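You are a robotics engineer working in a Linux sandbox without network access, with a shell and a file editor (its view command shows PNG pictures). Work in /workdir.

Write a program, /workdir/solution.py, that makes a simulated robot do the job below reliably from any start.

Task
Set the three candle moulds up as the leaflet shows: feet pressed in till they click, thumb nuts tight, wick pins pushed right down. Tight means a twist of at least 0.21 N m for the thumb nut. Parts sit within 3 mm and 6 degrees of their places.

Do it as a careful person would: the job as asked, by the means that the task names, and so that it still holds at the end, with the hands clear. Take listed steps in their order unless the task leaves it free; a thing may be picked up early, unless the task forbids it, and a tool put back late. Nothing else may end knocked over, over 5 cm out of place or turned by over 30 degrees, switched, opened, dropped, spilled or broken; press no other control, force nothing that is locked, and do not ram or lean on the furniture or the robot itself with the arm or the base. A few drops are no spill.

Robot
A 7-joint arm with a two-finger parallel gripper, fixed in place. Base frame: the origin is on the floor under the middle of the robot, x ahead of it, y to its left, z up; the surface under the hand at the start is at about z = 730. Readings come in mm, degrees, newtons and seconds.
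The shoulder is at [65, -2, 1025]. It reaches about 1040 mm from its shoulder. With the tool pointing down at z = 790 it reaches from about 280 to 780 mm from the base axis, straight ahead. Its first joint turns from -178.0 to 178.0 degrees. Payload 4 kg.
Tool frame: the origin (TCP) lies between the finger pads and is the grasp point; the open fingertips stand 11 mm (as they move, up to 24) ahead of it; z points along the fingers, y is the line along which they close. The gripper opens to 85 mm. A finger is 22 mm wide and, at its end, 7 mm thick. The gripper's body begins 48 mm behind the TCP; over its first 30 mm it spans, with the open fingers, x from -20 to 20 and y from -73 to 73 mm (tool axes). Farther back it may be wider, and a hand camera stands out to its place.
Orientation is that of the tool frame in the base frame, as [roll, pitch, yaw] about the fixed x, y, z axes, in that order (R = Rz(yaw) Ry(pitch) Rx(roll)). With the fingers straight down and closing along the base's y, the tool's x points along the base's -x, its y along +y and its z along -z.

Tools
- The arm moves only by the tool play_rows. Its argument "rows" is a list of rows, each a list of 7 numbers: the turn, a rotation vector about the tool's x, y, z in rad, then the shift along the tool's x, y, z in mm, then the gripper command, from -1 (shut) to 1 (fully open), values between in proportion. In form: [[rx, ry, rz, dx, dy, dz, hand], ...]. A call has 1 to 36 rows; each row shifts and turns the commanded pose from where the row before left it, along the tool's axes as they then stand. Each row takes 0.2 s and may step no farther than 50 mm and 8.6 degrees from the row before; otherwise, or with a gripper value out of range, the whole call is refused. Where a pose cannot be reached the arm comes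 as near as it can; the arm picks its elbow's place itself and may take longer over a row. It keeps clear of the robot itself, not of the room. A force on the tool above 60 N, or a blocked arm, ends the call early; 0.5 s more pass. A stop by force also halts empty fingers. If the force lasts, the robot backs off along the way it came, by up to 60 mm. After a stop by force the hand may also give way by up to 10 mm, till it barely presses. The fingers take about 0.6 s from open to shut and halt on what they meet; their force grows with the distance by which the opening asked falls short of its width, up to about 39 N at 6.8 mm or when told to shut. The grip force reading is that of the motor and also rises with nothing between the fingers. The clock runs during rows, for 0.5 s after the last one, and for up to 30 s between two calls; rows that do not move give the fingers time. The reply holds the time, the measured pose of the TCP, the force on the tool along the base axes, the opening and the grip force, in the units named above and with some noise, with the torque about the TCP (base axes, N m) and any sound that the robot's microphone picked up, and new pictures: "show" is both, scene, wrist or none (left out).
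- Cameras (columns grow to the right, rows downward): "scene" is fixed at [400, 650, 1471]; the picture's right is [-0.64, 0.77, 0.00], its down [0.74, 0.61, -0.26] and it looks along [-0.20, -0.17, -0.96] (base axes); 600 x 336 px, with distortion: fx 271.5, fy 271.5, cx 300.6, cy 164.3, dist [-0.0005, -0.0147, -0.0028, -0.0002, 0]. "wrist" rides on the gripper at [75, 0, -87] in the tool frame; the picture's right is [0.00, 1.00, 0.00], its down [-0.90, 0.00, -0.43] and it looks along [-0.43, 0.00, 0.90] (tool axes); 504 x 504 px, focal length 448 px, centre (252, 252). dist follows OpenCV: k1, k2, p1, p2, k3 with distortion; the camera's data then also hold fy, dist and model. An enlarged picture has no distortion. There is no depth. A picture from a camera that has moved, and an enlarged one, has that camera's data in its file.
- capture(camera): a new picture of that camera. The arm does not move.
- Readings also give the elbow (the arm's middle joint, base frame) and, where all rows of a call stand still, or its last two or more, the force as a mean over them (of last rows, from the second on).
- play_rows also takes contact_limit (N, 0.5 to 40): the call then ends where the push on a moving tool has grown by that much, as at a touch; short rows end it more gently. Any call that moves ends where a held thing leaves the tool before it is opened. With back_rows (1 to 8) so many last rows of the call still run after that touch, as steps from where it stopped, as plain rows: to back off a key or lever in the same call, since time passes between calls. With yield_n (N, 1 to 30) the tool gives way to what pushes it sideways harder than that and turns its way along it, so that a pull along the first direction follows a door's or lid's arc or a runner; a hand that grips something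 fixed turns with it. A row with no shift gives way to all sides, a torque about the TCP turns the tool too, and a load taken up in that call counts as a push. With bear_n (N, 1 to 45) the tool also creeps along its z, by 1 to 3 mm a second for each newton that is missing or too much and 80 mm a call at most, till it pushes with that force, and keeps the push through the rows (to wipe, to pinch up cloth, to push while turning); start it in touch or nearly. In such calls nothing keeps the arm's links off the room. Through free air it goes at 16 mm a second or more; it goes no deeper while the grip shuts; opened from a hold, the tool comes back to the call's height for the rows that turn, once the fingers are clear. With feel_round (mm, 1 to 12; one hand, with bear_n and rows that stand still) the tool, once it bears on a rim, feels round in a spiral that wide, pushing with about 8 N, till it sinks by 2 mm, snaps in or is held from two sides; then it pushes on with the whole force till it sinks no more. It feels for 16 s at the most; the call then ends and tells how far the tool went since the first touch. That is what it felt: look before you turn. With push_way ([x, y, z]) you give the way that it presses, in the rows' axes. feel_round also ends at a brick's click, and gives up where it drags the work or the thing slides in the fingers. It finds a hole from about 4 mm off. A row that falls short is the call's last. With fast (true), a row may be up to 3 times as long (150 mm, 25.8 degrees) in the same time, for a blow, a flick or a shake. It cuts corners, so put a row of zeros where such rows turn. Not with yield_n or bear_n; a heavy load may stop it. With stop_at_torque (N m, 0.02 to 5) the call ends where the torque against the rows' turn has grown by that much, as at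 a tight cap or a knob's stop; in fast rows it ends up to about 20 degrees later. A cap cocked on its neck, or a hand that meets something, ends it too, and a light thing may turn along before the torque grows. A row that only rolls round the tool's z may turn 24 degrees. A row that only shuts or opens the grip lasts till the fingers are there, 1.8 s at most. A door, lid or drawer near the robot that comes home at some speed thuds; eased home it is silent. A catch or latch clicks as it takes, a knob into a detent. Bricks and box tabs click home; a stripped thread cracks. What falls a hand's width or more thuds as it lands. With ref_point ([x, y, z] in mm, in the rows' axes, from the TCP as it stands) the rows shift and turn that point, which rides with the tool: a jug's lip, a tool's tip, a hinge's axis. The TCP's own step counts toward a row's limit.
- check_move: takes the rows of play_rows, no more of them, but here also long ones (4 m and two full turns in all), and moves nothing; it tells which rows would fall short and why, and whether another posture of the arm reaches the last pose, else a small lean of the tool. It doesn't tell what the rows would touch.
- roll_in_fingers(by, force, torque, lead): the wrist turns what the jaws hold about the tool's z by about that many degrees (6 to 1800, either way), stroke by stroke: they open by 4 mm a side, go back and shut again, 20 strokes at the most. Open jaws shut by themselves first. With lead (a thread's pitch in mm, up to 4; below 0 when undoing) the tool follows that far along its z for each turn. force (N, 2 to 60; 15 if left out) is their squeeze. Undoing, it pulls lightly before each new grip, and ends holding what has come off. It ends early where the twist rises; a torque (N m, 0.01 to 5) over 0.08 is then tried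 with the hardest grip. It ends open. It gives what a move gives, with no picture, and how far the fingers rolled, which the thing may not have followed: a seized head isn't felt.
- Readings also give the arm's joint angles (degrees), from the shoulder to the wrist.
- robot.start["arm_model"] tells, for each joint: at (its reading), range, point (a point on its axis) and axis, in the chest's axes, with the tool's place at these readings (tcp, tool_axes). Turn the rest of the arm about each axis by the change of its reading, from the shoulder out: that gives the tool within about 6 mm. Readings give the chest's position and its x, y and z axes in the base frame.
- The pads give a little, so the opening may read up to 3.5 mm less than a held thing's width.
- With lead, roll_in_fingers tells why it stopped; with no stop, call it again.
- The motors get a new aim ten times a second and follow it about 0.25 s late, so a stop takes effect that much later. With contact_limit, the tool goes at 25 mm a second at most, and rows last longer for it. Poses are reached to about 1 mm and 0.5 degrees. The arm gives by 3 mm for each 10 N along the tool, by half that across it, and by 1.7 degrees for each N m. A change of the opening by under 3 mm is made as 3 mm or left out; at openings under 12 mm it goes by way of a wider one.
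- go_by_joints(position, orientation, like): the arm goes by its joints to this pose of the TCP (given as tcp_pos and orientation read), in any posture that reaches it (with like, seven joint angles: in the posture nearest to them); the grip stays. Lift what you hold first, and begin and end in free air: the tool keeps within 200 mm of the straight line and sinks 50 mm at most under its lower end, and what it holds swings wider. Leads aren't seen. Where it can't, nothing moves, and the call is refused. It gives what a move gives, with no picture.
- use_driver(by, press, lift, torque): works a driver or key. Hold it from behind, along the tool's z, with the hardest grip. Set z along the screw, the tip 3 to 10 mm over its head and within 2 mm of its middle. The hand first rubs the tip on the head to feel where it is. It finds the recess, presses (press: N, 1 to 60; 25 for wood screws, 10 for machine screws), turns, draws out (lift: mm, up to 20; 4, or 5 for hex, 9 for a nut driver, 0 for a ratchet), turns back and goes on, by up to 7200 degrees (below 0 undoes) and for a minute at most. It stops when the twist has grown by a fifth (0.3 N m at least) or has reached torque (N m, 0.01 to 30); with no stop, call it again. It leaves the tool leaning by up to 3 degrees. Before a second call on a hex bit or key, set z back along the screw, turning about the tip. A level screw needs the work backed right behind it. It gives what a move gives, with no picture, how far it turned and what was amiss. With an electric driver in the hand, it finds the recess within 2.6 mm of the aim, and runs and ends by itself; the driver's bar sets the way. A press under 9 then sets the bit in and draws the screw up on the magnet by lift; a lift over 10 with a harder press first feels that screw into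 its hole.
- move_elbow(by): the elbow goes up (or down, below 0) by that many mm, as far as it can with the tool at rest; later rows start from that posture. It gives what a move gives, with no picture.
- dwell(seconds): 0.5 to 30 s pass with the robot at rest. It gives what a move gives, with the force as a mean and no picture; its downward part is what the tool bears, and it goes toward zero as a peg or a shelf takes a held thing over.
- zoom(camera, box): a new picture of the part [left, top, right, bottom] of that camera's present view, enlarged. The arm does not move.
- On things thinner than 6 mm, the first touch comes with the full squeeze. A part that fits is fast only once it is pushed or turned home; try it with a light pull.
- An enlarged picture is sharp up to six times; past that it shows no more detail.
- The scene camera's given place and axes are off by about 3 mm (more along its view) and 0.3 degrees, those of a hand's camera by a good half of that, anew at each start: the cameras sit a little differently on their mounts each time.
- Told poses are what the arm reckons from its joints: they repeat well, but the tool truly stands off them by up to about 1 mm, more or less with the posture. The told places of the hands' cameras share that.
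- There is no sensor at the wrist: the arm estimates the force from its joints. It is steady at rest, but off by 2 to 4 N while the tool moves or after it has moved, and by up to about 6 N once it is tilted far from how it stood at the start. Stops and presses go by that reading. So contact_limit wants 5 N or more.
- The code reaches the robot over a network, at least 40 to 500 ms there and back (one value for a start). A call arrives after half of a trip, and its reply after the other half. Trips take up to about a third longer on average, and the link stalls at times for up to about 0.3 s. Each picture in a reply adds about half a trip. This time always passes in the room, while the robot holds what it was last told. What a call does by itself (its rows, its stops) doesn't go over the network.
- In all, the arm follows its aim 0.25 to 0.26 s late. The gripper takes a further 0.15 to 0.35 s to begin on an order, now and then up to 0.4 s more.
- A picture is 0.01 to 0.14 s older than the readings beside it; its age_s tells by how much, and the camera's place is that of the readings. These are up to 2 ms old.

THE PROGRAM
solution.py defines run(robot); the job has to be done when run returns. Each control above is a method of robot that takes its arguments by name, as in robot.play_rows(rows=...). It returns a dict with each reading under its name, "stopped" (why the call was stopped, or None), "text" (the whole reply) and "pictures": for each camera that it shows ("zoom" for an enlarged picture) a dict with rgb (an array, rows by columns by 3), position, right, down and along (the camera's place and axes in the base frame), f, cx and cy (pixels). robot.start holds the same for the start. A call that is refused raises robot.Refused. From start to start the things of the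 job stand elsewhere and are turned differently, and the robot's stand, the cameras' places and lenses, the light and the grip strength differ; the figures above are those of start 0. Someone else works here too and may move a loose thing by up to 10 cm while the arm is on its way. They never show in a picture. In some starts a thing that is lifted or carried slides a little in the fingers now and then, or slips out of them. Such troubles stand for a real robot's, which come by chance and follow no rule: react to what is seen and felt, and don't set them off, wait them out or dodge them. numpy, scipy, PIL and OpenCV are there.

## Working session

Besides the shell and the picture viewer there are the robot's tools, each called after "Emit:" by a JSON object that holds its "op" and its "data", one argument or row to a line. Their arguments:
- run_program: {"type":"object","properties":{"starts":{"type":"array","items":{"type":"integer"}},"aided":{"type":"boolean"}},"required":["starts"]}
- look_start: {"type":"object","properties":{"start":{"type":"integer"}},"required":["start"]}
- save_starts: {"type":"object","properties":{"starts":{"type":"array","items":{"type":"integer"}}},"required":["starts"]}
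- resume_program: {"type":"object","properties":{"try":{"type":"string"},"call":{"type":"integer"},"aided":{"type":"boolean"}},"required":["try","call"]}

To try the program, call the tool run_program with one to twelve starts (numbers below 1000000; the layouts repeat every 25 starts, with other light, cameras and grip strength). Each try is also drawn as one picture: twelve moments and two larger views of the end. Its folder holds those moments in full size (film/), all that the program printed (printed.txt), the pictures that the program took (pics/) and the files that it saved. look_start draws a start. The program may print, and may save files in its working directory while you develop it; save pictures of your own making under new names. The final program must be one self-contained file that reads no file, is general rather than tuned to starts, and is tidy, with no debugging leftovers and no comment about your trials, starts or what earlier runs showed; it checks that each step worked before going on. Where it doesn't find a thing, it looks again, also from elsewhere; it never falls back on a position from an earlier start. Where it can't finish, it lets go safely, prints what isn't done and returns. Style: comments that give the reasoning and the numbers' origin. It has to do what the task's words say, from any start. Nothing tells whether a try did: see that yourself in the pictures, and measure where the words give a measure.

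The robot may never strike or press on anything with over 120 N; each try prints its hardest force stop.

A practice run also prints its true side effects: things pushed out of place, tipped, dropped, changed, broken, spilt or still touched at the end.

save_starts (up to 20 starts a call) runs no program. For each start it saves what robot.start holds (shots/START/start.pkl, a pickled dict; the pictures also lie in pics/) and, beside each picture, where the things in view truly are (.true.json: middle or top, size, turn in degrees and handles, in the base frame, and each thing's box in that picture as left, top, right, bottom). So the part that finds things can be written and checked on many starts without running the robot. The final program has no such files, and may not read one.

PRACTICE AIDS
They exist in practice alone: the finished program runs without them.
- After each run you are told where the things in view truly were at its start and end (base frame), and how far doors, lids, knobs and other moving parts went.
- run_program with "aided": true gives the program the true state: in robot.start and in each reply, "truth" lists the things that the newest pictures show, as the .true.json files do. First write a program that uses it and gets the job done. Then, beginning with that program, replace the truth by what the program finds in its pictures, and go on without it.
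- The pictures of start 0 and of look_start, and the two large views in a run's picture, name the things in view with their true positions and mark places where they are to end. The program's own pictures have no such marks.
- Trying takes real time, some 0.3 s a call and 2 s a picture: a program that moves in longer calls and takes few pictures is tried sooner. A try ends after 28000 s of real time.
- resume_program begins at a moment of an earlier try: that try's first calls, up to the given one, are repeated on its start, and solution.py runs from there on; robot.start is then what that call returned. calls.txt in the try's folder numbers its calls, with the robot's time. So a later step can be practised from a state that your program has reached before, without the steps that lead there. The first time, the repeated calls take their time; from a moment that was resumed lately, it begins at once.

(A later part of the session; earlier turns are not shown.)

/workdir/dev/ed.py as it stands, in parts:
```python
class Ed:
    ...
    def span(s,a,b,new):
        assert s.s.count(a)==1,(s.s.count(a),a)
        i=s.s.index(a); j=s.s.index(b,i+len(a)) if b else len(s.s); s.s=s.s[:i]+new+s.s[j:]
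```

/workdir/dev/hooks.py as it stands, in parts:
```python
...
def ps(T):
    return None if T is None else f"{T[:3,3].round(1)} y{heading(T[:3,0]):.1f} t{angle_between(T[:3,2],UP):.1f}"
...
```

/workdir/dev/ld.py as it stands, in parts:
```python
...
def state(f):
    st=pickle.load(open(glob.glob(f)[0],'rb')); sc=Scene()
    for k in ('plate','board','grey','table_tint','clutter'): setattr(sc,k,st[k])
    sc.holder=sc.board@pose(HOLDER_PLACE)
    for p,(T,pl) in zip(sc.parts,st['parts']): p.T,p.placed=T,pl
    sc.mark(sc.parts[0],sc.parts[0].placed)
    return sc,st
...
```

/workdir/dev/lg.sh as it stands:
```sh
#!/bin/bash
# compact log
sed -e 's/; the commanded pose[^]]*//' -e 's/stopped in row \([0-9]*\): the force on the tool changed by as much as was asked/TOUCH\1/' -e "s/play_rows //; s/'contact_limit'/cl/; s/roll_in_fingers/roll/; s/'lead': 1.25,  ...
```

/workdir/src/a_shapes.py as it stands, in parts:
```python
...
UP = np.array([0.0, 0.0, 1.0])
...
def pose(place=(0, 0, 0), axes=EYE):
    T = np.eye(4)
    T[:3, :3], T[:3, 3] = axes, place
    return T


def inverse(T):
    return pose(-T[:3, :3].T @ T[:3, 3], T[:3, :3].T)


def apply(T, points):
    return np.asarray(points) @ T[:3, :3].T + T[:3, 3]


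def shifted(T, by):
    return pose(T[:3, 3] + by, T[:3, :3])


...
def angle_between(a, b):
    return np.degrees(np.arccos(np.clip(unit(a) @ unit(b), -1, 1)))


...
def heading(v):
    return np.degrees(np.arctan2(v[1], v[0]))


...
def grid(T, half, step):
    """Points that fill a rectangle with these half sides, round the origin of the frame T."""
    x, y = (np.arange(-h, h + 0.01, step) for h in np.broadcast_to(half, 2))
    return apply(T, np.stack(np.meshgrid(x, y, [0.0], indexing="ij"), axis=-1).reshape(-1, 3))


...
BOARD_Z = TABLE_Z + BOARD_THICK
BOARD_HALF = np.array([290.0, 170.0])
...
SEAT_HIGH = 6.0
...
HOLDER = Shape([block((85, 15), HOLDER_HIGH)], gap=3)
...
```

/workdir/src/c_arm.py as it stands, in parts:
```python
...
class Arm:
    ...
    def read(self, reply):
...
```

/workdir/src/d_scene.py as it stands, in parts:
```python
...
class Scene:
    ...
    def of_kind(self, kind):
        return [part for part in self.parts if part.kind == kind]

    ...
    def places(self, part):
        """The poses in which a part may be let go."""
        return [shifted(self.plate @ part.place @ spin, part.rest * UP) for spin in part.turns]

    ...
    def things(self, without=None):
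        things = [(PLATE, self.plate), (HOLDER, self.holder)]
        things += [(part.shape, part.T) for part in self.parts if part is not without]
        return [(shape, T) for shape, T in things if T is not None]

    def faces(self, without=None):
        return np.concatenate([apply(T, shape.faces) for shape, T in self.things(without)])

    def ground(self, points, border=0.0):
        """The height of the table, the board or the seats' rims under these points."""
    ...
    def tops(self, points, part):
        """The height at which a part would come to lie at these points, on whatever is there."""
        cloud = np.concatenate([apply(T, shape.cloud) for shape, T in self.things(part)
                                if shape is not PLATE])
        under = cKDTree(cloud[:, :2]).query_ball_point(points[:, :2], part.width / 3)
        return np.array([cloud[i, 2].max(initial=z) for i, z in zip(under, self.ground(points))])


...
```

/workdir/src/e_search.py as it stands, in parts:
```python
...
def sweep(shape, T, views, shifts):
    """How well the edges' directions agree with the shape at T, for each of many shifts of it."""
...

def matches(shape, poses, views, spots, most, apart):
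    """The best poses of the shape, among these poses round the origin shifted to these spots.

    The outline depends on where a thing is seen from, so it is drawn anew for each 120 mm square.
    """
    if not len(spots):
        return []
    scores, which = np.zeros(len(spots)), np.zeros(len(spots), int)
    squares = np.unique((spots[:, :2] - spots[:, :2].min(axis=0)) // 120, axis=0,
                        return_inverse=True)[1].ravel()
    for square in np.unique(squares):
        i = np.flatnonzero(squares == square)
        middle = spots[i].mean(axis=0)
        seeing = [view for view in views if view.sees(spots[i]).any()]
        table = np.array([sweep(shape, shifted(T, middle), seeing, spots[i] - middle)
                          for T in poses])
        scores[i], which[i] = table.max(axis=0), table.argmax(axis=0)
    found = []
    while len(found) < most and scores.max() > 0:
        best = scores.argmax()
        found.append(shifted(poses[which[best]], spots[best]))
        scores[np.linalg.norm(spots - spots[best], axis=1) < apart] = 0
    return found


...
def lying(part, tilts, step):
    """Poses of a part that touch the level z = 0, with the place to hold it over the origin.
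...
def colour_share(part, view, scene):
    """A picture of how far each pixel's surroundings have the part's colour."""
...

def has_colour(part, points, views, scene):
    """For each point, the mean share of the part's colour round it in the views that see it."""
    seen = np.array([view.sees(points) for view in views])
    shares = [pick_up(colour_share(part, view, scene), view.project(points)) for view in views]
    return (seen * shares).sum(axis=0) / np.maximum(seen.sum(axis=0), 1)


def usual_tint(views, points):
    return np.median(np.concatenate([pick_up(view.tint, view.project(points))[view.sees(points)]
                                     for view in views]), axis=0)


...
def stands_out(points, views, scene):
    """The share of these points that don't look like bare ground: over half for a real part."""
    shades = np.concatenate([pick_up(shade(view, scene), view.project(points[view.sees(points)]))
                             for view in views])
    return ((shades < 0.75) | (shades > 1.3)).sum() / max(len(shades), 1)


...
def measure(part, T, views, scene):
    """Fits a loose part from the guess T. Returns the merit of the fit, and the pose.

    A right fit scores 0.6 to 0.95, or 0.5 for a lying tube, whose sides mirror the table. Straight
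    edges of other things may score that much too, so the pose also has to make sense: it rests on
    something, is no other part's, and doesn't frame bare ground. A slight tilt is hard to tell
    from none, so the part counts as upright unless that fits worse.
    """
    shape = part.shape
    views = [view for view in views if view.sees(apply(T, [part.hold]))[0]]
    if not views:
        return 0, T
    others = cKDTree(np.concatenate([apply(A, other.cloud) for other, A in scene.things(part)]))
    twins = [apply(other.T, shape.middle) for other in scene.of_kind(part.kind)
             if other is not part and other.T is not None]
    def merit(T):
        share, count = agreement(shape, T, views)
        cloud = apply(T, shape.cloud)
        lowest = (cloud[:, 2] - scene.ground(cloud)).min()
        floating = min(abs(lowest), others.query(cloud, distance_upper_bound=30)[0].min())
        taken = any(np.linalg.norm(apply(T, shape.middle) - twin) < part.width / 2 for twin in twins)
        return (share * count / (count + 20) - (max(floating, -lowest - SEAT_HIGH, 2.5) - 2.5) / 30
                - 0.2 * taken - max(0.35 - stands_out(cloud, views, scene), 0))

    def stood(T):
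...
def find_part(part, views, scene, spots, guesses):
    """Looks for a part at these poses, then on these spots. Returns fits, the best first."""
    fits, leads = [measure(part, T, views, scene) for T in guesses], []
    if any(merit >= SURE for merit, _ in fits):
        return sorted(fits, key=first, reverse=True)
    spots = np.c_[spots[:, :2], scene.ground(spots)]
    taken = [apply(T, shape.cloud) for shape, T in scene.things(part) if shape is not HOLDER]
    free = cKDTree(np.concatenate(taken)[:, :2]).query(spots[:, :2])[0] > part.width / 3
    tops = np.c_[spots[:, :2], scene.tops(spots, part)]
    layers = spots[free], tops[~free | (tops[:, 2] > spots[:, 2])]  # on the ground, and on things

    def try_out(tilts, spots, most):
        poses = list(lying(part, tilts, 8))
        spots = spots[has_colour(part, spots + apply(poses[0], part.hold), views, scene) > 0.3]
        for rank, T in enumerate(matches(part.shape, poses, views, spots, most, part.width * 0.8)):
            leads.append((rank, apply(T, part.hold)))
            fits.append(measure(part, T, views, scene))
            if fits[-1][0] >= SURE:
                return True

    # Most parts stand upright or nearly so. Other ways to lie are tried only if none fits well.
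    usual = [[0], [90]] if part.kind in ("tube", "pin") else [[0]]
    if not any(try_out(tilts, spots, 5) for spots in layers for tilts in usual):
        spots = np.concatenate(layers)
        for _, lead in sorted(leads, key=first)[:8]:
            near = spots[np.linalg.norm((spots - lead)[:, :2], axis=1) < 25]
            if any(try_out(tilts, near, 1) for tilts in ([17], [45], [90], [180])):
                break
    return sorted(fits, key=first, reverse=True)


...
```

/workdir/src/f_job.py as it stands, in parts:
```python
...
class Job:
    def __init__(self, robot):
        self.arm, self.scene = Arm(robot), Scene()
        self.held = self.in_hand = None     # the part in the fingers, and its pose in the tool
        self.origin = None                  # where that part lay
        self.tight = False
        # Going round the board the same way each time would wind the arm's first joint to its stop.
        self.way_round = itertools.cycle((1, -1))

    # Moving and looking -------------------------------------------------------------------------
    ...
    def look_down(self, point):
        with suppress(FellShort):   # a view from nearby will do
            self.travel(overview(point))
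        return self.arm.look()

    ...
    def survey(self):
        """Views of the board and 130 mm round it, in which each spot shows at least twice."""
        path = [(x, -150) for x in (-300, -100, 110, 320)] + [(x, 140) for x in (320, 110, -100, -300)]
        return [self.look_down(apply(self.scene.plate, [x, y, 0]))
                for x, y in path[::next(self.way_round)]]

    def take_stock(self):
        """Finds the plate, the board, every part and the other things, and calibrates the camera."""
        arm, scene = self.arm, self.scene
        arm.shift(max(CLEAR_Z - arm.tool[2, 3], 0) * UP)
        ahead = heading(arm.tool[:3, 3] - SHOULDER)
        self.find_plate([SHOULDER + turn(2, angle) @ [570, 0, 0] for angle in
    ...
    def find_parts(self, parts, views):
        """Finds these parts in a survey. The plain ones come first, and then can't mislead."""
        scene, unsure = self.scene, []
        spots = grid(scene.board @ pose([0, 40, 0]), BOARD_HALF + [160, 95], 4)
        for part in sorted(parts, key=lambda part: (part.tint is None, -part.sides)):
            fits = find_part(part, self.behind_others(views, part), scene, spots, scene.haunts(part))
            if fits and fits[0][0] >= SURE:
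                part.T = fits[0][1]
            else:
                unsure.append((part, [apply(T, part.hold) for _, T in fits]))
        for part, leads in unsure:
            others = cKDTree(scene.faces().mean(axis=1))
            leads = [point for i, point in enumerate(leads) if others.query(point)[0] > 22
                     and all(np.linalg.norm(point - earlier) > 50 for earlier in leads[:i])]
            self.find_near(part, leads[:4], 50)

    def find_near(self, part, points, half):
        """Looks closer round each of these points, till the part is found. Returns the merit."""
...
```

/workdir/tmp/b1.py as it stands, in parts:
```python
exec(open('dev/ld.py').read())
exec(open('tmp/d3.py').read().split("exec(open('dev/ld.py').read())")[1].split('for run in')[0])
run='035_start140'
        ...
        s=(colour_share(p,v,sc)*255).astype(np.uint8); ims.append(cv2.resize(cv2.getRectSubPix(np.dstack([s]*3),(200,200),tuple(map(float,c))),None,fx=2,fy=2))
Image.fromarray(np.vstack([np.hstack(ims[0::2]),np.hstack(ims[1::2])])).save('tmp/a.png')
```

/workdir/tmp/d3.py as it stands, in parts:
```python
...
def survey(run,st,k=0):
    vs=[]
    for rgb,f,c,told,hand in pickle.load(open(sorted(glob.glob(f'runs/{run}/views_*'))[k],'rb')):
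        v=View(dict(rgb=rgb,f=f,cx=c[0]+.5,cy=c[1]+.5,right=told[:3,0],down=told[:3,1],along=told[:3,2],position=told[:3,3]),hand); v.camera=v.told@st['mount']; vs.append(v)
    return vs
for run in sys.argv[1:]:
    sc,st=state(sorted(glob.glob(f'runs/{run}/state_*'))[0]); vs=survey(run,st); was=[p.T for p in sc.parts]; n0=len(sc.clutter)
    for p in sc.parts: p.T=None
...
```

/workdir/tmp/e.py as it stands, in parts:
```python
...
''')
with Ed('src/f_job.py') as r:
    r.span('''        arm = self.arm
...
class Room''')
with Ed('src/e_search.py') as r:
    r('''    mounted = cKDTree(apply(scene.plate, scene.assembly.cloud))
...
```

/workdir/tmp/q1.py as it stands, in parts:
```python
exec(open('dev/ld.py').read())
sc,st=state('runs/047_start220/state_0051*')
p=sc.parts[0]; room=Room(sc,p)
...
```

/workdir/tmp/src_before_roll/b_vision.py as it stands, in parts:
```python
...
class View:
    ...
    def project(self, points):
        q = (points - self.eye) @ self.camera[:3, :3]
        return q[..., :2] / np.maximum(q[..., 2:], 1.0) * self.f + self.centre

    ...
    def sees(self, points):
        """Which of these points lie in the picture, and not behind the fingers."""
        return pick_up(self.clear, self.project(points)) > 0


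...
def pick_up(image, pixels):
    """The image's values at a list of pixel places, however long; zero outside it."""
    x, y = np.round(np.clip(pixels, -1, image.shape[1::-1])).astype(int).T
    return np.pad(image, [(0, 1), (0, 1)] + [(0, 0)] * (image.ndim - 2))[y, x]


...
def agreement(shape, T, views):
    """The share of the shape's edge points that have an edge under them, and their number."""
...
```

```bash
cd /workdir && cat > tmp/q2.py <<'E'
exec(open('tmp/d3.py').read().split('for run in')[0])
run='047_start220'
sc,st=state(sorted(glob.glob(f'runs/{run}/state_*'))[0]); vs=survey(run,st)
p=sc.parts[4]; p.T=None
st2=state(sorted(glob.glob('runs/035_start170/state_*'))[0])[0]; W=st2.parts[4].T; print(ps(W))
for v in vs: v.cover=np.r_[v.hand,sc.faces(p)]
m,T=measure(p,W,vs,sc); print(m,ps(T))
print('colour',has_colour(p,apply(T,[p.hold]),vs,sc), has_colour(p,apply(T,[p.shape.middle]),vs,sc), 'stands',stands_out(apply(T,p.shape.cloud),vs,sc), agreement(p.shape,T,vs))
print(apply(inverse(sc.board),apply(T,p.shape.middle)))
seen=[v for v in vs if v.sees(apply(T,[p.hold]))[0]]
cv2.imwrite('tmp/a.png',np.hstack([v.rgb for v in seen]+[np.repeat((colour_share(p,v,sc)*255).astype(np.uint8)[...,None],3,2) for v in seen[:1]])[...,::-1])
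spots = grid(sc.board @ pose([0, 40, 0]), BOARD_HALF + [160, 95], 4)
spots = np.c_[spots[:, :2], sc.ground(spots)]
poses=list(lying(p,[90],8))
s=spots[has_colour(p, spots + apply(poses[0], p.hold), vs, sc) > 0.3]
print(len(s), np.linalg.norm((s-apply(T,p.hold))[:,:2],axis=1).min())
for A in matches(p.shape,poses,vs,s,14,p.width*.8): print(apply(A,p.shape.middle).round(), sweep(p.shape,A,vs,np.zeros((1,3))), round(measure(p,A,vs,sc)[0],2))
print(sweep(p.shape,T,vs,np.zeros((1,3))))
E
python tmp/q2.py
```

```text
[646.7 339.9 753.3] y89.5 t89.7
0.7278911564625851 [647.8 339.6 752.9] y89.5 t90.0
colour [0.96] [0.97] stands 0.7680883472962681 (np.float64(0.7624703087885986), 421)
[ 356.89 -129.74   22.88]
8299 1.4175612239304514
[253. 501. 781.] [0.3] 0.45
[689. 388. 754.] [0.29] 0.29
[252. 501. 781.] [0.29] 0.43
[654. 664. 754.] [0.28] 0.33
[401. 500. 781.] [0.26] 0.3
[122. 710. 754.] [0.19] 0.47
[404. 500. 781.] [0.25] 0.3
[269. 504. 781.] [0.25] 0.25
[321. 501. 781.] [0.23] 0.32
[449. 500. 781.] [0.22] 0.28
[701. 608. 754.] [0.22] 0.38
[268. 581. 763.] [0.18] 0.05
[377. 614. 763.] [0.22] 0.25
[336. 501. 781.] [0.22] 0.34
[0.31]
```

View /workdir/tmp/a.png

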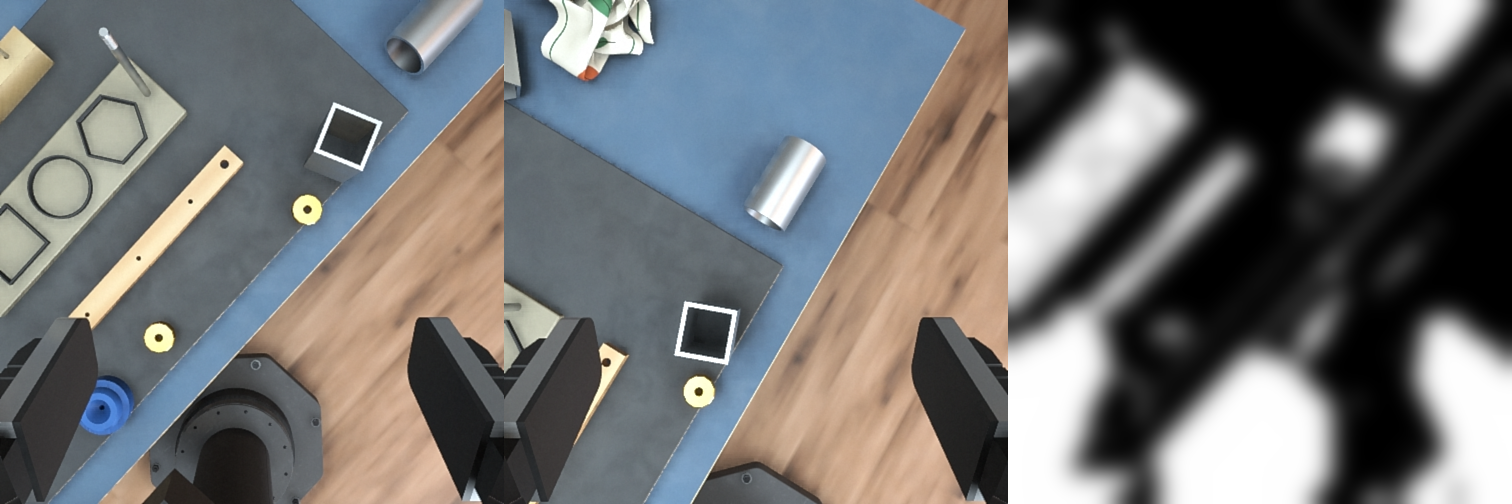

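```bash
cd /workdir && cat >> tmp/q2.py <<'E'
print('---')
near=s[np.linalg.norm((s-apply(T,p.shape.middle))[:,:2],axis=1)<70]
mid=near.mean(0)
tab=np.array([sweep(p.shape,shifted(A,mid),vs,near-mid) for A in poses])
o=np.dstack(np.unravel_index(np.argsort(-tab.ravel())[:400],tab.shape))[0]
shown=[]
for a,b in o:
    A=shifted(poses[a],near[b]); c=apply(A,p.shape.middle)
    if all(np.linalg.norm(c-x)>8 for x in shown): shown.append(c); print(c.round(),round(heading(A[:3,2])),tab[a,b].round(2),near[b].round())
for v in vs: print(sweep(p.shape,T,[v],np.zeros((1,3))), v.sees(apply(T,[p.hold])))
E
python tmp/q2.py | sed -n '/---/,$p'
```

```text
---
[685. 343. 754.] 2 0.26 [705. 344. 730.]
[685. 360. 754.] -90 0.24 [685. 340. 730.]
[689. 388. 754.] -90 0.23 [689. 368. 730.]
[709. 360. 754.] -90 0.22 [709. 340. 730.]
[697. 388. 754.] -90 0.22 [697. 368. 730.]
[681. 388. 754.] -90 0.22 [681. 368. 730.]
[661. 339. 754.] 2 0.21 [681. 340. 730.]
[701. 360. 754.] -90 0.21 [701. 340. 730.]
[685. 334. 754.] -5 0.2 [705. 332. 730.]
[661. 371. 754.] 2 0.2 [681. 372. 730.]
[709. 388. 754.] -90 0.2 [709. 368. 730.]
[677. 360. 754.] -90 0.19 [677. 340. 730.]
[661. 382. 754.] -5 0.18 [681. 380. 730.]
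[685. 324. 754.] -12 0.17 [705. 320. 730.]
[661. 326. 754.] -5 0.17 [681. 324. 730.]
[669. 388. 754.] -90 0.17 [669. 368. 730.]
[669. 360. 754.] -90 0.17 [669. 340. 730.]
[699. 297. 754.] 73 0.16 [705. 316. 730.]
[661. 355. 754.] 2 0.16 [681. 356. 730.]
[693. 356. 754.] -90 0.16 [693. 336. 730.]
[679. 297. 754.] 73 0.15 [685. 316. 730.]
[691. 297. 754.] 73 0.15 [697. 316. 730.]
[677. 341. 754.] 9 0.14 [697. 344. 730.]
[708. 304. 754.] 87 0.14 [709. 324. 730.]
[721. 360. 754.] -90 0.14 [721. 340. 730.]
[667. 297. 754.] 73 0.13 [673. 316. 730.]
[684. 304. 754.] 87 0.13 [685. 324. 730.]
[725. 374. 754.] 66 0.12 [733. 392. 730.]
[659. 305. 754.] 73 0.12 [665. 324. 730.]
[675. 305. 754.] 73 0.12 [681. 324. 730.]
[665. 347. 754.] 2 0.12 [685. 348. 730.]
[677. 328. 754.] -12 0.11 [697. 324. 730.]
[639. 297. 754.] 73 0.11 [645. 316. 730.]
[669. 339. 754.] 2 0.11 [689. 340. 730.]
[701. 350. 754.] 66 0.11 [709. 368. 730.]
[707. 293. 754.] 73 0.11 [713. 312. 730.]
[715. 297. 754.] 73 0.11 [721. 316. 730.]
[717. 384. 754.] -90 0.11 [717. 364. 730.]
[678. 350. 754.] 16 0.11 [697. 356. 730.]
[723. 297. 754.] 73 0.11 [729. 316. 730.]
[651. 305. 754.] 73 0.11 [657. 324. 730.]
[655. 297. 754.] 73 0.11 [661. 316. 730.]
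[693. 342. 754.] -5 0.1 [713. 340. 730.]
[0.] [False]
[0.] [False]
[0.29] [ True]
[0.23] [ True]
[0.] [False]
[0.] [False]
[0.] [False]
[0.] [False]
```

```bash
cd /workdir && ls runs/*/views_* | awk -F/ '{print $2}' | uniq | wc -l; cat > tmp/q3.py <<'E'
# coarse search for tubes: rank and margin of the true pose, with and without colour weights
exec(open('tmp/d3.py').read().split('for run in')[0])
def table_of(shape,poses,views,spots):
    tab=np.zeros((len(poses),len(spots)))
    squares = np.unique((spots[:, :2] - spots[:, :2].min(axis=0)) // 120, axis=0, return_inverse=True)[1].ravel()
    for square in np.unique(squares):
        i = np.flatnonzero(squares == square); middle = spots[i].mean(axis=0)
        seeing = [view for view in views if view.sees(spots[i]).any()]
        tab[:,i]=[sweep(shape, shifted(T, middle), seeing, spots[i] - middle) for T in poses]
    return tab
def rank(tab,poses,spots,p,W):
    sc,wh=tab.max(0),tab.argmax(0); out=[]; r=None; ts=0; fs=0
    for k in range(12):
        b=sc.argmax(); A=shifted(poses[wh[b]],spots[b])
        ok=np.linalg.norm(apply(A,p.shape.middle)-apply(W,p.shape.middle))<12 and abs(A[:3,2]@W[:3,2])>.95
        if ok and r is None: r=k; ts=sc[b]
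        if not ok and not fs: fs=sc[b]
        sc[np.linalg.norm(spots-spots[b],axis=1)<p.width*.8]=0
    return f'{r}:{ts/fs:.1f}'
runs=sorted({f.split('/')[1] for f in glob.glob('runs/*/views_*')})[int(sys.argv[1])::2]
for run in runs:
    fs=sorted(glob.glob(f'runs/{run}/state_*'))
    if not fs or int(fs[0].split('state_')[1][:4])<25 or int(sorted(glob.glob(f'runs/{run}/views_*'))[0][-8:-4])>60: continue
    sc,st=state(fs[0]); vs=survey(run,st)
    if run=='047_start220': sc.parts[4].T=state(sorted(glob.glob('runs/035_start170/state_*'))[0])[0].parts[4].T
    was=[p.T for p in sc.parts]; out=[]
    for p in sc.of_kind('tube'): p.T=None
    for p in sorted(sc.of_kind('tube'),key=lambda p:-p.sides):
        W=was[sc.parts.index(p)]
        if W is None: continue
        tilt=angle_between(W[:3,2],UP)
        for v in vs: v.cover=np.r_[v.hand,sc.faces(p)]
        spots = grid(sc.board @ pose([0, 40, 0]), BOARD_HALF + [160, 95], 4)
        spots = np.c_[spots[:, :2], sc.ground(spots)]
        taken = [apply(T, shape.cloud) for shape, T in sc.things(p) if shape is not HOLDER]
        spots=spots[cKDTree(np.concatenate(taken)[:, :2]).query(spots[:, :2])[0] > p.width / 3]
        shares=[colour_share(p,v,sc) for v in vs]
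        def colour(pts):
            seen=np.array([v.sees(pts) for v in vs]); return (seen*[pick_up(s,v.project(pts)) for s,v in zip(shares,vs)]).sum(0)/np.maximum(seen.sum(0),1)
        poses=list(lying(p,[90 if tilt>45 else 0],8))
        spots=spots[colour(spots+apply(poses[0],p.hold))>.3]
        tab=table_of(p.shape,poses,vs,spots)
        w=np.array([np.mean([colour(spots+q) for q in apply(T,[[0,0,10],[0,0,40],[0,0,70]])],axis=0) for T in poses])
        out.append(f"{p.name[:2]} t{tilt:.0f} c{colour(apply(W,[p.hold]))[0]:.2f} {rank(tab,poses,spots,p,W)} {rank(tab*w,poses,spots,p,W)}")
        p.T=W
    print(run[4:],' | '.join(out),flush=True)
E
(python tmp/q3.py 0 > tmp/q3a.txt 2>&1 & python tmp/q3.py 1 > tmp/q3b.txt 2>&1; wait); cat tmp/q3a.txt tmp/q3b.txt
```

```text
78
start10 ro t0 c0.95 0:1.1 0:1.2 | si t0 c0.90 0:1.1 0:1.1 | sq t0 c0.94 0:1.5 0:1.6
start10 ro t0 c0.95 0:1.1 0:1.2 | si t0 c0.91 0:1.1 0:1.1 | sq t0 c0.94 0:1.5 0:1.6
start1 ro t0 c0.86 0:1.9 0:1.7 | si t90 c0.93 0:1.4 0:1.5 | sq t0 c0.95 0:1.4 0:1.5
start18 ro t0 c0.90 0:1.6 0:1.4 | si t15 c0.97 0:1.0 0:1.2 | sq t0 c0.95 0:1.5 0:1.6
start20 ro t90 c0.94 11:0.6 1:0.9 | si t90 c0.96 0:1.4 0:1.4 | sq t0 c0.93 0:2.3 0:2.0
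start100 ro t0 c0.95 0:1.1 0:1.1 | si t0 c0.94 0:1.3 0:1.3 | sq t0 c0.93 0:1.2 0:1.1
start104 ro t0 c0.94 0:1.2 0:1.2 | si t0 c0.89 0:1.1 0:1.1 | sq t14 c0.95 1:0.9 1:1.0
start106 ro t0 c0.95 0:1.1 1:1.0 | si t0 c0.93 0:1.2 0:1.3 | sq t0 c0.91 0:1.1 0:1.0
start108 ro t0 c0.84 0:1.1 0:1.1 | si t0 c0.95 0:1.3 0:1.3 | sq t0 c0.95 0:1.7 0:1.7
start111 ro t0 c0.84 0:1.1 0:1.1 | si t0 c0.95 0:1.3 0:1.4 | sq t0 c0.96 0:1.6 0:1.5
start113 ro t0 c0.95 0:1.2 0:1.3 | si t0 c0.92 0:1.0 1:1.0 | sq t0 c0.94 0:1.5 0:1.6
start104 ro t0 c0.79 0:1.1 0:1.2 | si t0 c0.88 0:1.1 0:1.1 | sq t17 c0.95 None:0.0 None:0.0
start111 ro t0 c0.85 0:1.1 0:1.1 | si t0 c0.95 0:1.3 0:1.3 | sq t0 c0.95 0:1.6 0:1.5
start115 ro t0 c0.94 0:1.1 0:1.2 | si t0 c0.93 0:1.2 0:1.1 | sq t0 c0.93 0:1.8 0:1.8
start117 ro t0 c0.94 0:1.6 0:1.6 | si t76 c0.93 1:1.0 2:1.0 | sq t0 c0.94 0:1.3 0:1.3
start123 ro t0 c0.95 0:1.1 0:1.2 | si t0 c0.86 0:1.1 0:1.1 | sq t0 c0.93 0:1.4 0:1.2
start110 ro t0 c0.94 0:1.2 0:1.2 | si t0 c0.94 0:1.2 0:1.1 | sq t0 c0.94 0:1.5 0:1.4
start117 ro t0 c0.94 0:1.6 0:1.6 | si t76 c0.93 1:1.0 2:1.0 | sq t0 c0.94 0:1.3 0:1.3
start121 ro t0 c0.95 0:2.3 0:2.5 | si t90 c0.91 0:1.3 0:1.5 | sq t0 c0.94 0:1.1 0:1.0
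start124 ro t0 c0.94 0:1.7 0:1.8 | si t89 c0.81 0:1.3 0:1.3 | sq t0 c0.92 0:1.5 0:1.3
start132 ro t0 c0.78 0:1.2 0:1.1 | si t0 c0.94 0:1.1 0:1.2 | sq t0 c0.95 0:1.4 0:1.6
start137 ro t0 c0.94 0:1.4 0:1.4 | si t0 c0.96 1:0.9 1:0.9 | sq t0 c0.94 0:1.3 0:1.3
start129 ro t0 c0.95 0:1.1 0:1.1 | si t0 c0.96 0:1.2 0:1.2 | sq t17 c0.95 None:0.0 None:0.0
start150 ro t0 c0.72 0:1.1 0:1.2 | si t0 c0.78 0:1.4 0:1.3 | sq t0 c0.92 0:1.3 0:1.2
start152 ro t0 c0.83 0:1.2 0:1.0 | si t0 c0.96 0:1.2 0:1.4 | sq t90 c0.95 0:1.4 0:1.6
start155 ro t0 c0.96 0:1.2 0:1.3 | si t0 c0.95 0:1.0 0:1.0 | sq t90 c0.95 0:1.4 0:1.5
start158 ro t0 c0.82 0:1.1 0:1.0 | si t0 c0.95 0:1.3 0:1.4 | sq t0 c0.95 0:1.7 0:1.8
start164 ro t0 c0.95 0:1.3 0:1.2 | si t15 c0.94 1:1.0 0:1.1 | sq t0 c0.94 0:1.9 0:2.0
start140 ro t0 c0.92 0:1.1 0:1.1 | si t0 c0.94 0:1.2 0:1.1 | sq t0 c0.91 0:1.7 0:1.7
start202 ro t0 c0.93 0:1.3 0:1.2 | si t0 c0.97 0:1.1 0:1.2 | sq t90 c0.94 0:1.3 0:1.6
start218 ro t0 c0.93 0:1.6 0:1.5 | si t15 c0.98 0:1.0 0:1.1 | sq t0 c0.95 0:1.4 0:1.5
start232 ro t0 c0.85 0:1.2 0:1.1 | si t0 c0.93 0:1.1 0:1.2 | sq t0 c0.92 0:1.4 0:1.5
start242 ro t0 c0.94 0:1.6 0:1.6 | si t76 c0.97 1:1.0 1:1.0 | sq t0 c0.94 0:1.4 0:1.4
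start203 ro t0 c0.90 0:1.2 0:1.3 | si t0 c0.93 0:1.2 0:1.0 | sq t0 c0.97 0:1.7 0:1.8
start205 ro t0 c0.95 0:1.1 0:1.2 | si t0 c0.95 0:1.1 0:1.0 | sq t89 c0.95 0:1.5 0:1.5
start208 ro t0 c0.95 0:1.1 0:1.1 | si t0 c0.95 0:1.4 0:1.3 | sq t0 c0.94 0:1.7 0:1.7
start211 ro t0 c0.89 0:1.1 0:1.1 | si t0 c0.96 0:1.3 0:1.4 | sq t0 c0.95 0:1.5 0:1.4
start220 ro t90 c0.96 8:0.7 1:0.9 | si t90 c0.97 0:1.4 0:1.4 | sq t0 c0.95 0:2.4 0:2.2
start227 ro t0 c0.94 0:1.2 0:1.2 | si t0 c0.92 0:1.1 0:1.2 | sq t90 c0.93 0:1.3 0:1.5
start19 ro t0 c0.94 0:1.1 0:1.1 | si t0 c0.96 0:1.2 0:1.3 | sq t0 c0.96 0:1.6 0:1.7
start19 ro t0 c0.94 0:1.4 0:1.3 | si t0 c0.96 1:1.0 0:1.1 | sq t0 c0.95 0:1.6 0:1.8
start14 ro t0 c0.95 0:1.3 0:1.2 | si t15 c0.90 1:1.0 1:1.0 | sq t0 c0.94 0:1.8 0:1.9
start2 ro t0 c0.87 0:1.2 0:1.1 | si t0 c0.97 0:1.2 0:1.4 | sq t90 c0.95 0:1.4 0:1.6
start22 ro t0 c0.90 0:1.4 0:1.1 | si t11 c0.98 0:1.0 0:1.3 | sq t0 c0.83 0:1.6 0:1.5
start103 ro t0 c0.90 0:1.2 0:1.4 | si t0 c0.91 0:1.2 0:1.1 | sq t0 c0.97 0:1.8 0:2.0
start105 ro t0 c0.95 0:1.1 0:1.1 | si t0 c0.95 0:1.1 0:1.1 | sq t90 c0.95 0:1.4 0:1.5
start107 ro t0 c0.80 0:1.3 0:1.1 | si t0 c0.95 0:1.0 0:1.2 | sq t0 c0.95 0:1.5 0:1.6
start109 ro t90 c0.92 0:1.4 0:1.7 | si t0 c0.95 0:1.8 0:2.0 | sq t0 c0.94 0:1.8 0:1.6
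start112 ro t0 c0.94 0:1.3 0:1.3 | si t0 c0.95 1:0.9 1:0.9 | sq t0 c0.95 0:1.2 0:1.2
start115 ro t0 c0.94 0:1.1 0:1.1 | si t0 c0.93 0:1.2 0:1.1 | sq t0 c0.93 0:1.8 0:2.0
start107 ro t0 c0.79 0:1.3 0:1.1 | si t0 c0.95 0:1.1 0:1.2 | sq t0 c0.95 0:1.4 0:1.5
start112 ro t0 c0.93 0:1.3 0:1.3 | si t0 c0.95 1:0.9 1:0.9 | sq t0 c0.95 0:1.2 0:1.2
start116 ro t0 c0.95 0:1.2 0:1.2 | si t0 c0.95 0:1.0 0:1.0 | sq t16 c0.94 None:0.0 None:0.0
start121 ro t0 c0.95 0:2.3 0:2.4 | si t90 c0.91 0:1.3 0:1.5 | sq t0 c0.94 0:1.1 0:1.0
start124 ro t0 c0.94 0:1.6 0:1.8 | si t89 c0.81 0:1.3 0:1.3 | sq t0 c0.92 0:1.4 0:1.3
start116 ro t0 c0.95 0:1.1 0:1.1 | si t0 c0.95 0:1.0 0:1.0 | sq t16 c0.94 None:0.0 None:0.0
start119 ro t0 c0.81 0:1.4 0:1.2 | si t0 c0.96 0:1.0 0:1.2 | sq t0 c0.93 0:1.6 0:1.8
start123 ro t0 c0.95 0:1.1 0:1.2 | si t0 c0.88 0:1.1 0:1.1 | sq t0 c0.92 0:1.4 0:1.2
start129 ro t0 c0.95 0:1.1 0:1.1 | si t0 c0.96 0:1.2 0:1.2 | sq t17 c0.95 None:0.0 None:0.0
start136 ro t0 c0.89 0:1.2 0:1.1 | si t0 c0.95 0:1.3 0:1.3 | sq t0 c0.95 0:1.6 0:1.5
start140 ro t0 c0.92 0:1.1 0:1.1 | si t0 c0.93 0:1.2 0:1.1 | sq t0 c0.91 0:1.7 0:1.7
start140 ro t0 c0.92 0:1.1 0:1.1 | si t0 c0.94 0:1.1 0:1.1 | sq t0 c0.91 0:1.7 0:1.7
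start151 ro t0 c0.94 0:1.8 0:1.8 | si t89 c0.91 0:1.3 0:1.5 | sq t0 c0.95 0:1.4 0:1.5
start153 ro t0 c0.95 0:1.2 0:1.4 | si t0 c0.89 0:1.2 0:1.1 | sq t0 c0.97 0:1.8 0:1.9
start156 ro t0 c0.95 0:1.1 0:1.0 | si t0 c0.95 0:1.2 0:1.3 | sq t0 c0.92 0:1.1 0:1.1
start159 ro t88 c0.94 0:1.4 0:1.5 | si t0 c0.86 0:1.8 0:1.8 | sq t0 c0.90 0:1.7 0:1.5
start170 ro t90 c0.95 0:1.0 1:1.0 | si t90 c0.95 0:1.6 0:1.6 | sq t0 c0.94 0:2.6 0:2.3
start152 ro t0 c0.83 0:1.2 0:1.0 | si t0 c0.96 0:1.2 0:1.4 | sq t90 c0.96 0:1.4 0:1.6
start213 ro t0 c0.97 0:1.2 0:1.3 | si t0 c0.93 0:1.0 1:1.0 | sq t0 c0.95 0:1.5 0:1.6
start222 ro t0 c0.88 0:1.4 0:1.1 | si t11 c0.98 0:1.1 0:1.4 | sq t0 c0.88 0:1.6 0:1.4
start237 ro t0 c0.94 0:1.4 0:1.4 | si t0 c0.95 1:0.8 1:0.8 | sq t0 c0.94 0:1.3 0:1.3
start249 ro t0 c0.94 0:1.5 0:1.6 | si t90 c0.91 0:1.5 0:1.4 | sq t0 c0.92 0:1.4 0:1.4
start204 ro t0 c0.95 0:1.2 0:1.1 | si t0 c0.96 0:1.2 0:1.2 | sq t17 c0.94 None:0.0 None:0.0
start206 ro t0 c0.95 0:1.1 0:1.1 | si t0 c0.94 0:1.3 0:1.2 | sq t0 c0.92 0:1.2 0:1.1
start210 ro t0 c0.94 0:1.1 0:1.2 | si t0 c0.93 0:1.2 0:1.1 | sq t0 c0.95 0:1.5 0:1.6
start216 ro t0 c0.95 0:1.0 0:1.0 | si t0 c0.95 0:1.2 0:1.2 | sq t16 c0.96 None:0.0 None:0.0
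start221 ro t0 c0.95 0:2.3 0:2.5 | si t89 c0.91 0:1.4 0:1.5 | sq t0 c0.93 0:1.1 0:1.1
start237 ro t0 c0.94 0:1.4 0:1.4 | si t0 c0.96 1:0.8 1:0.8 | sq t0 c0.94 0:1.2 0:1.2
```

```bash
cd /workdir && cat dev/ed.py && cat > tmp/e1.py <<'E'
import sys; sys.path.insert(0,'dev')
from ed import Ed
with Ed('src/e_search.py') as r:
    r('''def matches(shape, poses, views, spots, most, apart):
    """The best poses of the shape, among these poses round the origin shifted to these spots.

    The outline depends on where a thing is seen from, so it is drawn anew for each 120 mm square.
    """
    if not len(spots):
        return []
    scores, which = np.zeros(len(spots)), np.zeros(len(spots), int)
''','''def matches(shape, poses, views, spots, most, apart, weight=lambda T, spots: 1):
    """The best poses of the shape, among these poses round the origin shifted to these spots.

    The outline depends on where a thing is seen from, so it is drawn anew for each 120 mm square.
    """
    if not len(spots):
        return []
    scores, which = np.zeros(len(spots)), np.zeros(len(spots), int)
''')
    r('''sweep(shape, shifted(T, middle), seeing, spots[i] - middle)
                          for T in poses])''','''sweep(shape, shifted(T, middle), seeing, spots[i] - middle)
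                          * weight(T, spots[i]) for T in poses])''')
    r.span('def has_colour(','def usual_tint(','')
    r('''    layers = spots[free], tops[~free | (tops[:, 2] > spots[:, 2])]  # on the ground, and on things

    def try_out(tilts, spots, most):
        poses = list(lying(part, tilts, 8))
        spots = spots[has_colour(part, spots + apply(poses[0], part.hold), views, scene) > 0.3]
        for rank, T in enumerate(matches(part.shape, poses, views, spots, most, part.width * 0.8)):
''','''    layers = spots[free], tops[~free | (tops[:, 2] > spots[:, 2])]  # on the ground, and on things
    shares = [colour_share(part, view, scene) for view in views]

    def colour(points):
        seen = np.array([view.sees(points) for view in views])
        found = [pick_up(share, view.project(points)) for share, view in zip(shares, views)]
        return (seen * found).sum(axis=0) / np.maximum(seen.sum(axis=0), 1)

    def filled(T, spots):
        """A tube's highlights pass for its edges; so its colour has to show all along it, too."""
        if part.kind != "tube":
            return 1
        return np.mean([colour(spots + apply(T, height * UP)) for height in (10, 40, 70)], axis=0)

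    def try_out(tilts, spots, most):
        poses = list(lying(part, tilts, 8))
        spots = spots[colour(spots + apply(poses[0], part.hold)) > 0.3]
        found = matches(part.shape, poses, views, spots, most, part.width * 0.8, filled)
        for rank, T in enumerate(found):
''')
    r('''        return (share * count / (count + 20) - (max(floating, -lowest - SEAT_HIGH, 2.5) - 2.5) / 30
                - 0.2 * taken - max(0.35 - stands_out(cloud, views, scene), 0))
''','''        perched = cloud[:, 2].min() > BOARD_Z + 8 and T[2, 2] < 0.9
        return (share * count / (count + 20) - (max(floating, -lowest - SEAT_HIGH, 2.5) - 2.5) / 30
                - 0.2 * taken - 0.1 * perched - max(0.35 - stands_out(cloud, views, scene), 0))
''')
    r('''    something, is no other part's, and doesn't frame bare ground. A slight tilt is hard to tell
    from none, so the part counts as upright unless that fits worse.''','''    something, is no other part's, and doesn't frame bare ground; and one that lies on another
    thing may owe its score to that. A slight tilt is hard to tell from none, so the part counts
    as upright unless that fits worse.''')
with Ed('src/f_job.py') as r:
    r('''        """Views of the board and 130 mm round it, in which each spot shows at least twice."""
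        path = [(x, -150) for x in (-300, -100, 110, 320)] + [(x, 140) for x in (320, 110, -100, -300)]
        return [self.look_down(apply(self.scene.plate, [x, y, 0]))
                for x, y in path[::next(self.way_round)]]
''','''        """Views of the board and 130 mm round it, in which each spot shows at least twice.

        Every other survey goes the other way round, lest the arm's first joint wind up to its
        stop, and looks from other places.
        """
        again = next(self.surveys) % 2
        row = np.array([-300, -100, 110, 320]) + 45 * again
        path = [(x, -150 - 25 * again) for x in row] + [(x, 140 - 25 * again) for x in row[::-1]]
        return [self.look_down(apply(self.scene.plate, [x, y, 0])) for x, y in path[::1 - 2 * again]]
''')
    r('''        # Going round the board the same way each time would wind the arm's first joint to its stop.
        self.way_round = itertools.cycle((1, -1))
''','''        self.surveys = itertools.count()
''')
    r('self.find_near(part, leads[:4], 50)','self.find_near(part, leads[:6], 50)')
E
python tmp/e1.py && grep -n "has_colour\|way_round" src/* dev/*.py; grep -n "def usual_tint" -B6 -A4 src/e_search.py
```

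```text
class Ed:
    def __init__(s,p): s.p='/workdir/'+p; s.s=open(s.p).read()
    def __enter__(s): return s
    def __exit__(s,t,*a):
        if t is None: open(s.p,'w').write(s.s)
    def __call__(s,a,b):
        assert s.s.count(a)==1,(s.s.count(a),a); s.s=s.s.replace(a,b)
    def span(s,a,b,new):
        assert s.s.count(a)==1,(s.s.count(a),a)
        i=s.s.index(a); j=s.s.index(b,i+len(a)) if b else len(s.s); s.s=s.s[:i]+new+s.s[j:]
156-    mask = (along > 0.6 * np.linalg.norm(part.tint)) & (abs(across) < 0.55 * along)
157-    if np.linalg.norm(part.tint) < 0.5:     # bright light washes a pale part out to white
158-        mask |= view.smooth.max(axis=2) > 245
159-    return cv2.GaussianBlur(mask.astype(np.float32), (0, 0), 3)
160-
161-
162:def usual_tint(views, points):
163-    return np.median(np.concatenate([pick_up(view.tint, view.project(points))[view.sees(points)]
164-                                     for view in views]), axis=0)
165-
166-
```

```bash
cd /workdir && sed -i '/029_start140/,$d' tmp/d3.py && (python tmp/d3.py 047_start220 026_start20 035_start170 047_start203 047_start204 047_start205 047_start206 047_start208 047_start210 047_start211 047_start216 047_start221 047_start227 047_start237 043_start213 043_start218 043_start222 043_start232 043_start242 043_start249 043_start140 035_start150 035_start151 035_start159 035_start164 029_start119 029_start123 > tmp/d3a.txt 2>&1 &) ; cat dev/faults.py; for s in 237 204; do dev/lg.sh 047_start$s 170 | sed -n '/== wick pin/,$p' | sed -n '/DROP/,$p' | head -32; echo; done
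```

```text
# ---- dev: drops parts on purpose, to practise the recovery ----
_rng = [None]; _todo = {}
_travel = Job.travel
def _dropping(j, goal):
    part = j.held; a = j.arm
    if part is None: return _travel(j, goal)
    if _rng[0] is None:
        _rng[0] = g = np.random.default_rng(int(abs(j.arm.mount[0, 3]) * 1e6))
        for kind, p in DROPS.items():
            if g.random() < p: ps_ = j.scene.of_kind(kind); _todo[id(ps_[g.integers(len(ps_))])] = 1
    g = _rng[0]
    if _todo.pop(id(part), 0):
        way = Room(j.scene, part).route(a.tool, a.roll, goal, a.width, (j.in_hand, part.box))
        k = 0 if g.random() < 0.3 else int(g.integers(1, max(2, min(len(way) - 2, 14))))
        if k: a.follow(way[:k])
        if part.kind not in ('pin', 'bridge'):
            a.line(turned(a.tool, turn([*g.normal(size=2), 0], g.uniform(0, 25)), a.tool[:3, 3]))
        log('## DROP', part.name, k, len(way), ps(a.tool @ j.in_hand))
        a.grip(a.width + 12); a.grip(0); j.check()
    return _travel(j, goal)
Job.travel = _dropping
DROPS = dict(foot=.7, tube=.6, bridge=.3, nut=.7, pin=.5)
 596 1247 ## DROP wick pin 10 29 [507.7 445.7 892. ] y-129.9 t4.3
 597 1248 * {} [514.0, 451.4, 1020.7] F [-0.5, -1.5, -0.6] w 26.4 [heard: thud]
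 598 1250 !! TROUBLE Trouble(the wick pin slipped out) check:1354 < _dropping:2023 < hover:1592 < put_in:1642 < install:1725 < finish:1853 < attend_to:1838
 604 1258 find wick pin 2 [(0.73, [508, 581, 746], 87)] 2s [v83, v84]
 604 1258 grasp (0.0, 90.0, 2.0, 0.0, 0.0) staged lean 11
 607 1268 gate wick pin 0.33 moved [ 0.4 0.2 -1. ] tilt 88.2 v85
 611 1276 find wick pin 2 [(0.84, [508, 581, 744], 86)] 1s [v86, v87]
 611 1276 !! TROUBLE Trouble(there is no room to take the wick pin) choose:1539 < take:1548 < install:1719 < finish:1853 < attend_to:1838
 616 1286 find wick pin 2 [(0.82, [508, 581, 744], 86)] 1s [v88, v89]
 616 1286 !! TROUBLE Trouble(there is no room to take the wick pin) choose:1539 < take:1548 < install:1719 < finish:1853 < attend_to:1838
 621 1297 find wick pin 2 [(0.86, [508, 581, 743], 85)] 1s [v90, v91]
 621 1297 !! TROUBLE Trouble(there is no room to take the wick pin) choose:1539 < take:1548 < install:1719 < finish:1853 < attend_to:1838
 626 1307 find wick pin 2 [(0.84, [509, 581, 743], 86)] 1s [v92, v93]
 626 1307 == wick pin [556.1 359. 739. ] y-90.0 t1.1 real 1008s
 626 1307 grasp (0.0, 0.0, 0.0, 0.0, 0.0) direct lean 1
 629 1316 gate wick pin 0.74 moved [-0. -0.4 -0. ] tilt 1.3 v94
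 635 1324 took 14.8
 638 1330 held [ 0.82 224. ] slid [-0. -0.2 0.2] 0.6 [v95, v96]
 643 1333 held [ 0.8 227. ] slid [-0. -0.1 0. ] 0.1 [v97, v98]
 647 1337 glide miss [0.32 0.89 1.88] 0.25
 648 1339 * {cl: 6} [449.9, 345.2, 989.8] F [-0.3, -0.9, 0.0] w 14.8 [TOUCH5]
 650 1351 * {cl: 14} [449.7, 344.6, 890.1] F [0.3, -3.9, 2.0] w 14.8 [TOUCH19]
 653 1354 inspect -0.39 0.78 [-0.5 -0.3 -0.4] y157.3 t0.4 v99
 659 1364 * {cl: 12} [449.9, 346.1, 907.0] F [0.2, -1.0, -0.3] w 0.0 [TOUCH8]
 661 1366 pressed 0.02
 661 1366 == wick pin [450.3 596.4 738.6] y76.7 t85.7 real 1051s
 661 1366 !! TROUBLE Trouble(there is no room to take the wick pin) choose:1539 < take:1548 < install:1719 < finish:1853 < attend_to:1838
 666 1376 find wick pin 2 [(0.84, [508, 581, 743], 85)] 1s [v100, v101]
 666 1376 !! TROUBLE Trouble(there is no room to take the wick pin) choose:1539 < take:1548 < install:1719 < finish:1853 < attend_to:1838
 671 1386 find wick pin 2 [(0.82, [508, 581, 743], 86)] 1s [v102, v103]
 671 1386 grasp (0.0, 97.5, 2.0, 0.0, 0.0) staged lean 13
 674 1395 gate wick pin 0.63 moved [ 0.6 -0.4 2.4] tilt 87.8 v104

 654 1411 ## DROP wick pin 11 22 [504.2 352.5 893.9] y-35.2 t0.3
 655 1412 * {} [504.6, 351.6, 1022.3] F [0.1, 0.0, -0.4] w 26.8 [heard: thud]
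 656 1413 !! TROUBLE Trouble(the wick pin slipped out) check:1354 < _dropping:2023 < hover:1592 < put_in:1642 < install:1725 < finish:1853 < attend_to:1838
 662 1422 find wick pin 2 [(0.83, [518, 288, 746], 89)] 2s [v91, v92]
 662 1422 grasp (0.0, -37.5, 2.0, 6.0, 0.0) direct lean 51
 665 1435 gate wick pin 0.5 moved [-0.6 -0.8 -0. ] tilt 88.5 v93
 671 1442 took 14.8
 674 1449 held [ 0.79 187. ] slid [-0.5 -0.2 -0.6] 6.5 [v94, v95]
 679 1452 held [ 0.73 206. ] slid [ 0. 0.2 -0.1] 0.2 [v96, v97]
 683 1457 glide miss [-0.14 0.01 2.27] 0.35
 684 1458 * {cl: 6} [438.1, 357.3, 990.3] F [0.7, 0.7, 1.4] w 14.8 [TOUCH5]
 687 1460 held [ 0.72 209. ] slid [ 0. 0. -0.] 0.5 [v98, v99]
 692 1463 held [ 0.75 205. ] slid [ 0. -0.1 -0. ] 0.1 [v100, v101]
 696 1467 glide miss [-0.56 0.65 2.98] 0.36
 697 1468 * {cl: 6} [438.3, 357.3, 990.0] F [0.1, -0.8, 1.9] w 14.8 [TOUCH4]
 700 1470 held [ 0.75 206. ] slid [-0. 0.2 -0. ] 1.4 [v102, v103]
 705 1473 held [ 0.74 205. ] slid [ 0.1 -0.1 -0. ] 1.2 [v104, v105]
 709 1477 glide miss [ 0.74 -0.46 2.17] 0.3
 710 1479 * {cl: 6} [438.7, 356.3, 989.8] F [-0.2, 1.2, 0.9] w 14.8 [TOUCH5]
 713 1480 held [ 0.75 208. ] slid [ 0. -0. -0.1] 0.4 [v106, v107]
 718 1483 held [ 0.77 208. ] slid [ 0.1 -0. -0. ] 0.1 [v108, v109]
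 722 1487 glide miss [-0.97 0.59 2.12] 0.35
 723 1489 * {cl: 6} [439.0, 357.3, 989.6] F [0.5, -0.1, 0.2] w 14.8 [TOUCH5]
 724 1490 !! TROUBLE Trouble(the wick pin doesnt go in) put_in:1662 < install:1725 < finish:1853 < attend_to:1838
 728 1493 held [ 0.77 204. ] slid [-0. -0.1 -0.1] 0.7 [v110, v111]
 733 1496 held [ 0.79 204. ] slid [ 0. 0.1 -0. ] 0.1 [v112, v113]
 737 1501 glide miss [-0.48 -0.45 1.51] 0.3
 738 1502 * {cl: 6} [437.7, 357.2, 989.7] F [1.5, -0.8, 1.1] w 14.8 [TOUCH4]
 741 1503 held [ 0.79 204. ] slid [ 0. -0.1 -0. ] 0.3 [v114, v115]
 746 1507 held [ 0.75 204. ] slid [ 0. 0. -0.] 0.1 [v116, v117]
 750 1511 glide miss [0.05 0.01 2.15] 0.33
 751 1512 * {cl: 6} [438.2, 357.3, 989.4] F [-0.5, 0.3, 1.6] w 14.8 [TOUCH4]
```

```bash
cd /workdir && cat dev/sl.py | head -30; for d in runs/02[6-9]_* runs/035_* runs/043_* runs/046_*; do awk -v d=${d#runs/} '/ took /{n++} /== /{split($0,a,"== "); split(a[2],b,"["); cur=b[1]} /slipped out|left the tool|leaves/{ if (last!=n) print d, "lift",n, cur; last=n} END{}' $d/log.txt; done; echo; for d in runs/02[6-9]_* runs/035_* runs/043_* runs/046_*; do grep -c "== wick pin" $d/log.txt; done | sort | uniq -c
```

```text
import sys,re,glob
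for d in sorted(sum([glob.glob(f'runs/{a}_start*') for a in sys.argv[1:]],[])):
    out=[];name='';n=0
    for l in open(d+'/log.txt'):
        if '==' in l: name=re.search(r'== ([a-z -]+)',l)[1].strip()
        if 'grasp' in l: g=re.search(r'\((.*?)\)',l)[1].replace('.0','').replace(' ','')
        if ' took' in l: n+=1
        m=re.search(r'slid \[(.*?)\] ([\d.]+)',l)
        if m:
            v=list(map(float,m[1].split()))
            if max(map(abs,v))>1.4 or float(m[2])>3: out.append(f'#{n} {name}({g}) {v} {m[2]}')
        if 'left the tool' in l: out.append(f'#{n} {name}({g}) DROP')
    print(d[5:],n,'; '.join(out))
026_start14 lift 1 square foot 
027_start105 lift 2 square foot 
027_start107 lift 1 square foot 
027_start107 lift 11 thumb nut 
027_start113 lift 8 six-sided tube 
028_start112 lift 8 bridge 
028_start115 lift 10 thumb nut 
028_start117 lift 4 square tube 
028_start123 lift 7 bridge 
028_start123 lift 10 thumb nut 
028_start124 lift 11 thumb nut 
029_start117 lift 6 six-sided tube 
029_start121 lift 7 six-sided tube 
029_start123 lift 6 six-sided tube 
029_start124 lift 10 thumb nut 
029_start140 lift 5 round tube 
035_start129 lift 2 round foot 
035_start156 lift 3 six-sided foot 
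043_start222 lift 5 six-sided tube 
043_start237 lift 7 round tube 

     21 0
      1 2
     42 3awk: fatal: cannot open file `runs/046_start211/log.txt' for reading: No such file or directory
awk: fatal: cannot open file `runs/046_start227/log.txt' for reading: No such file or directory
grep: runs/046_start211/log.txt: No such file or directory
grep: runs/046_start227/log.txt: No such file or directory
```

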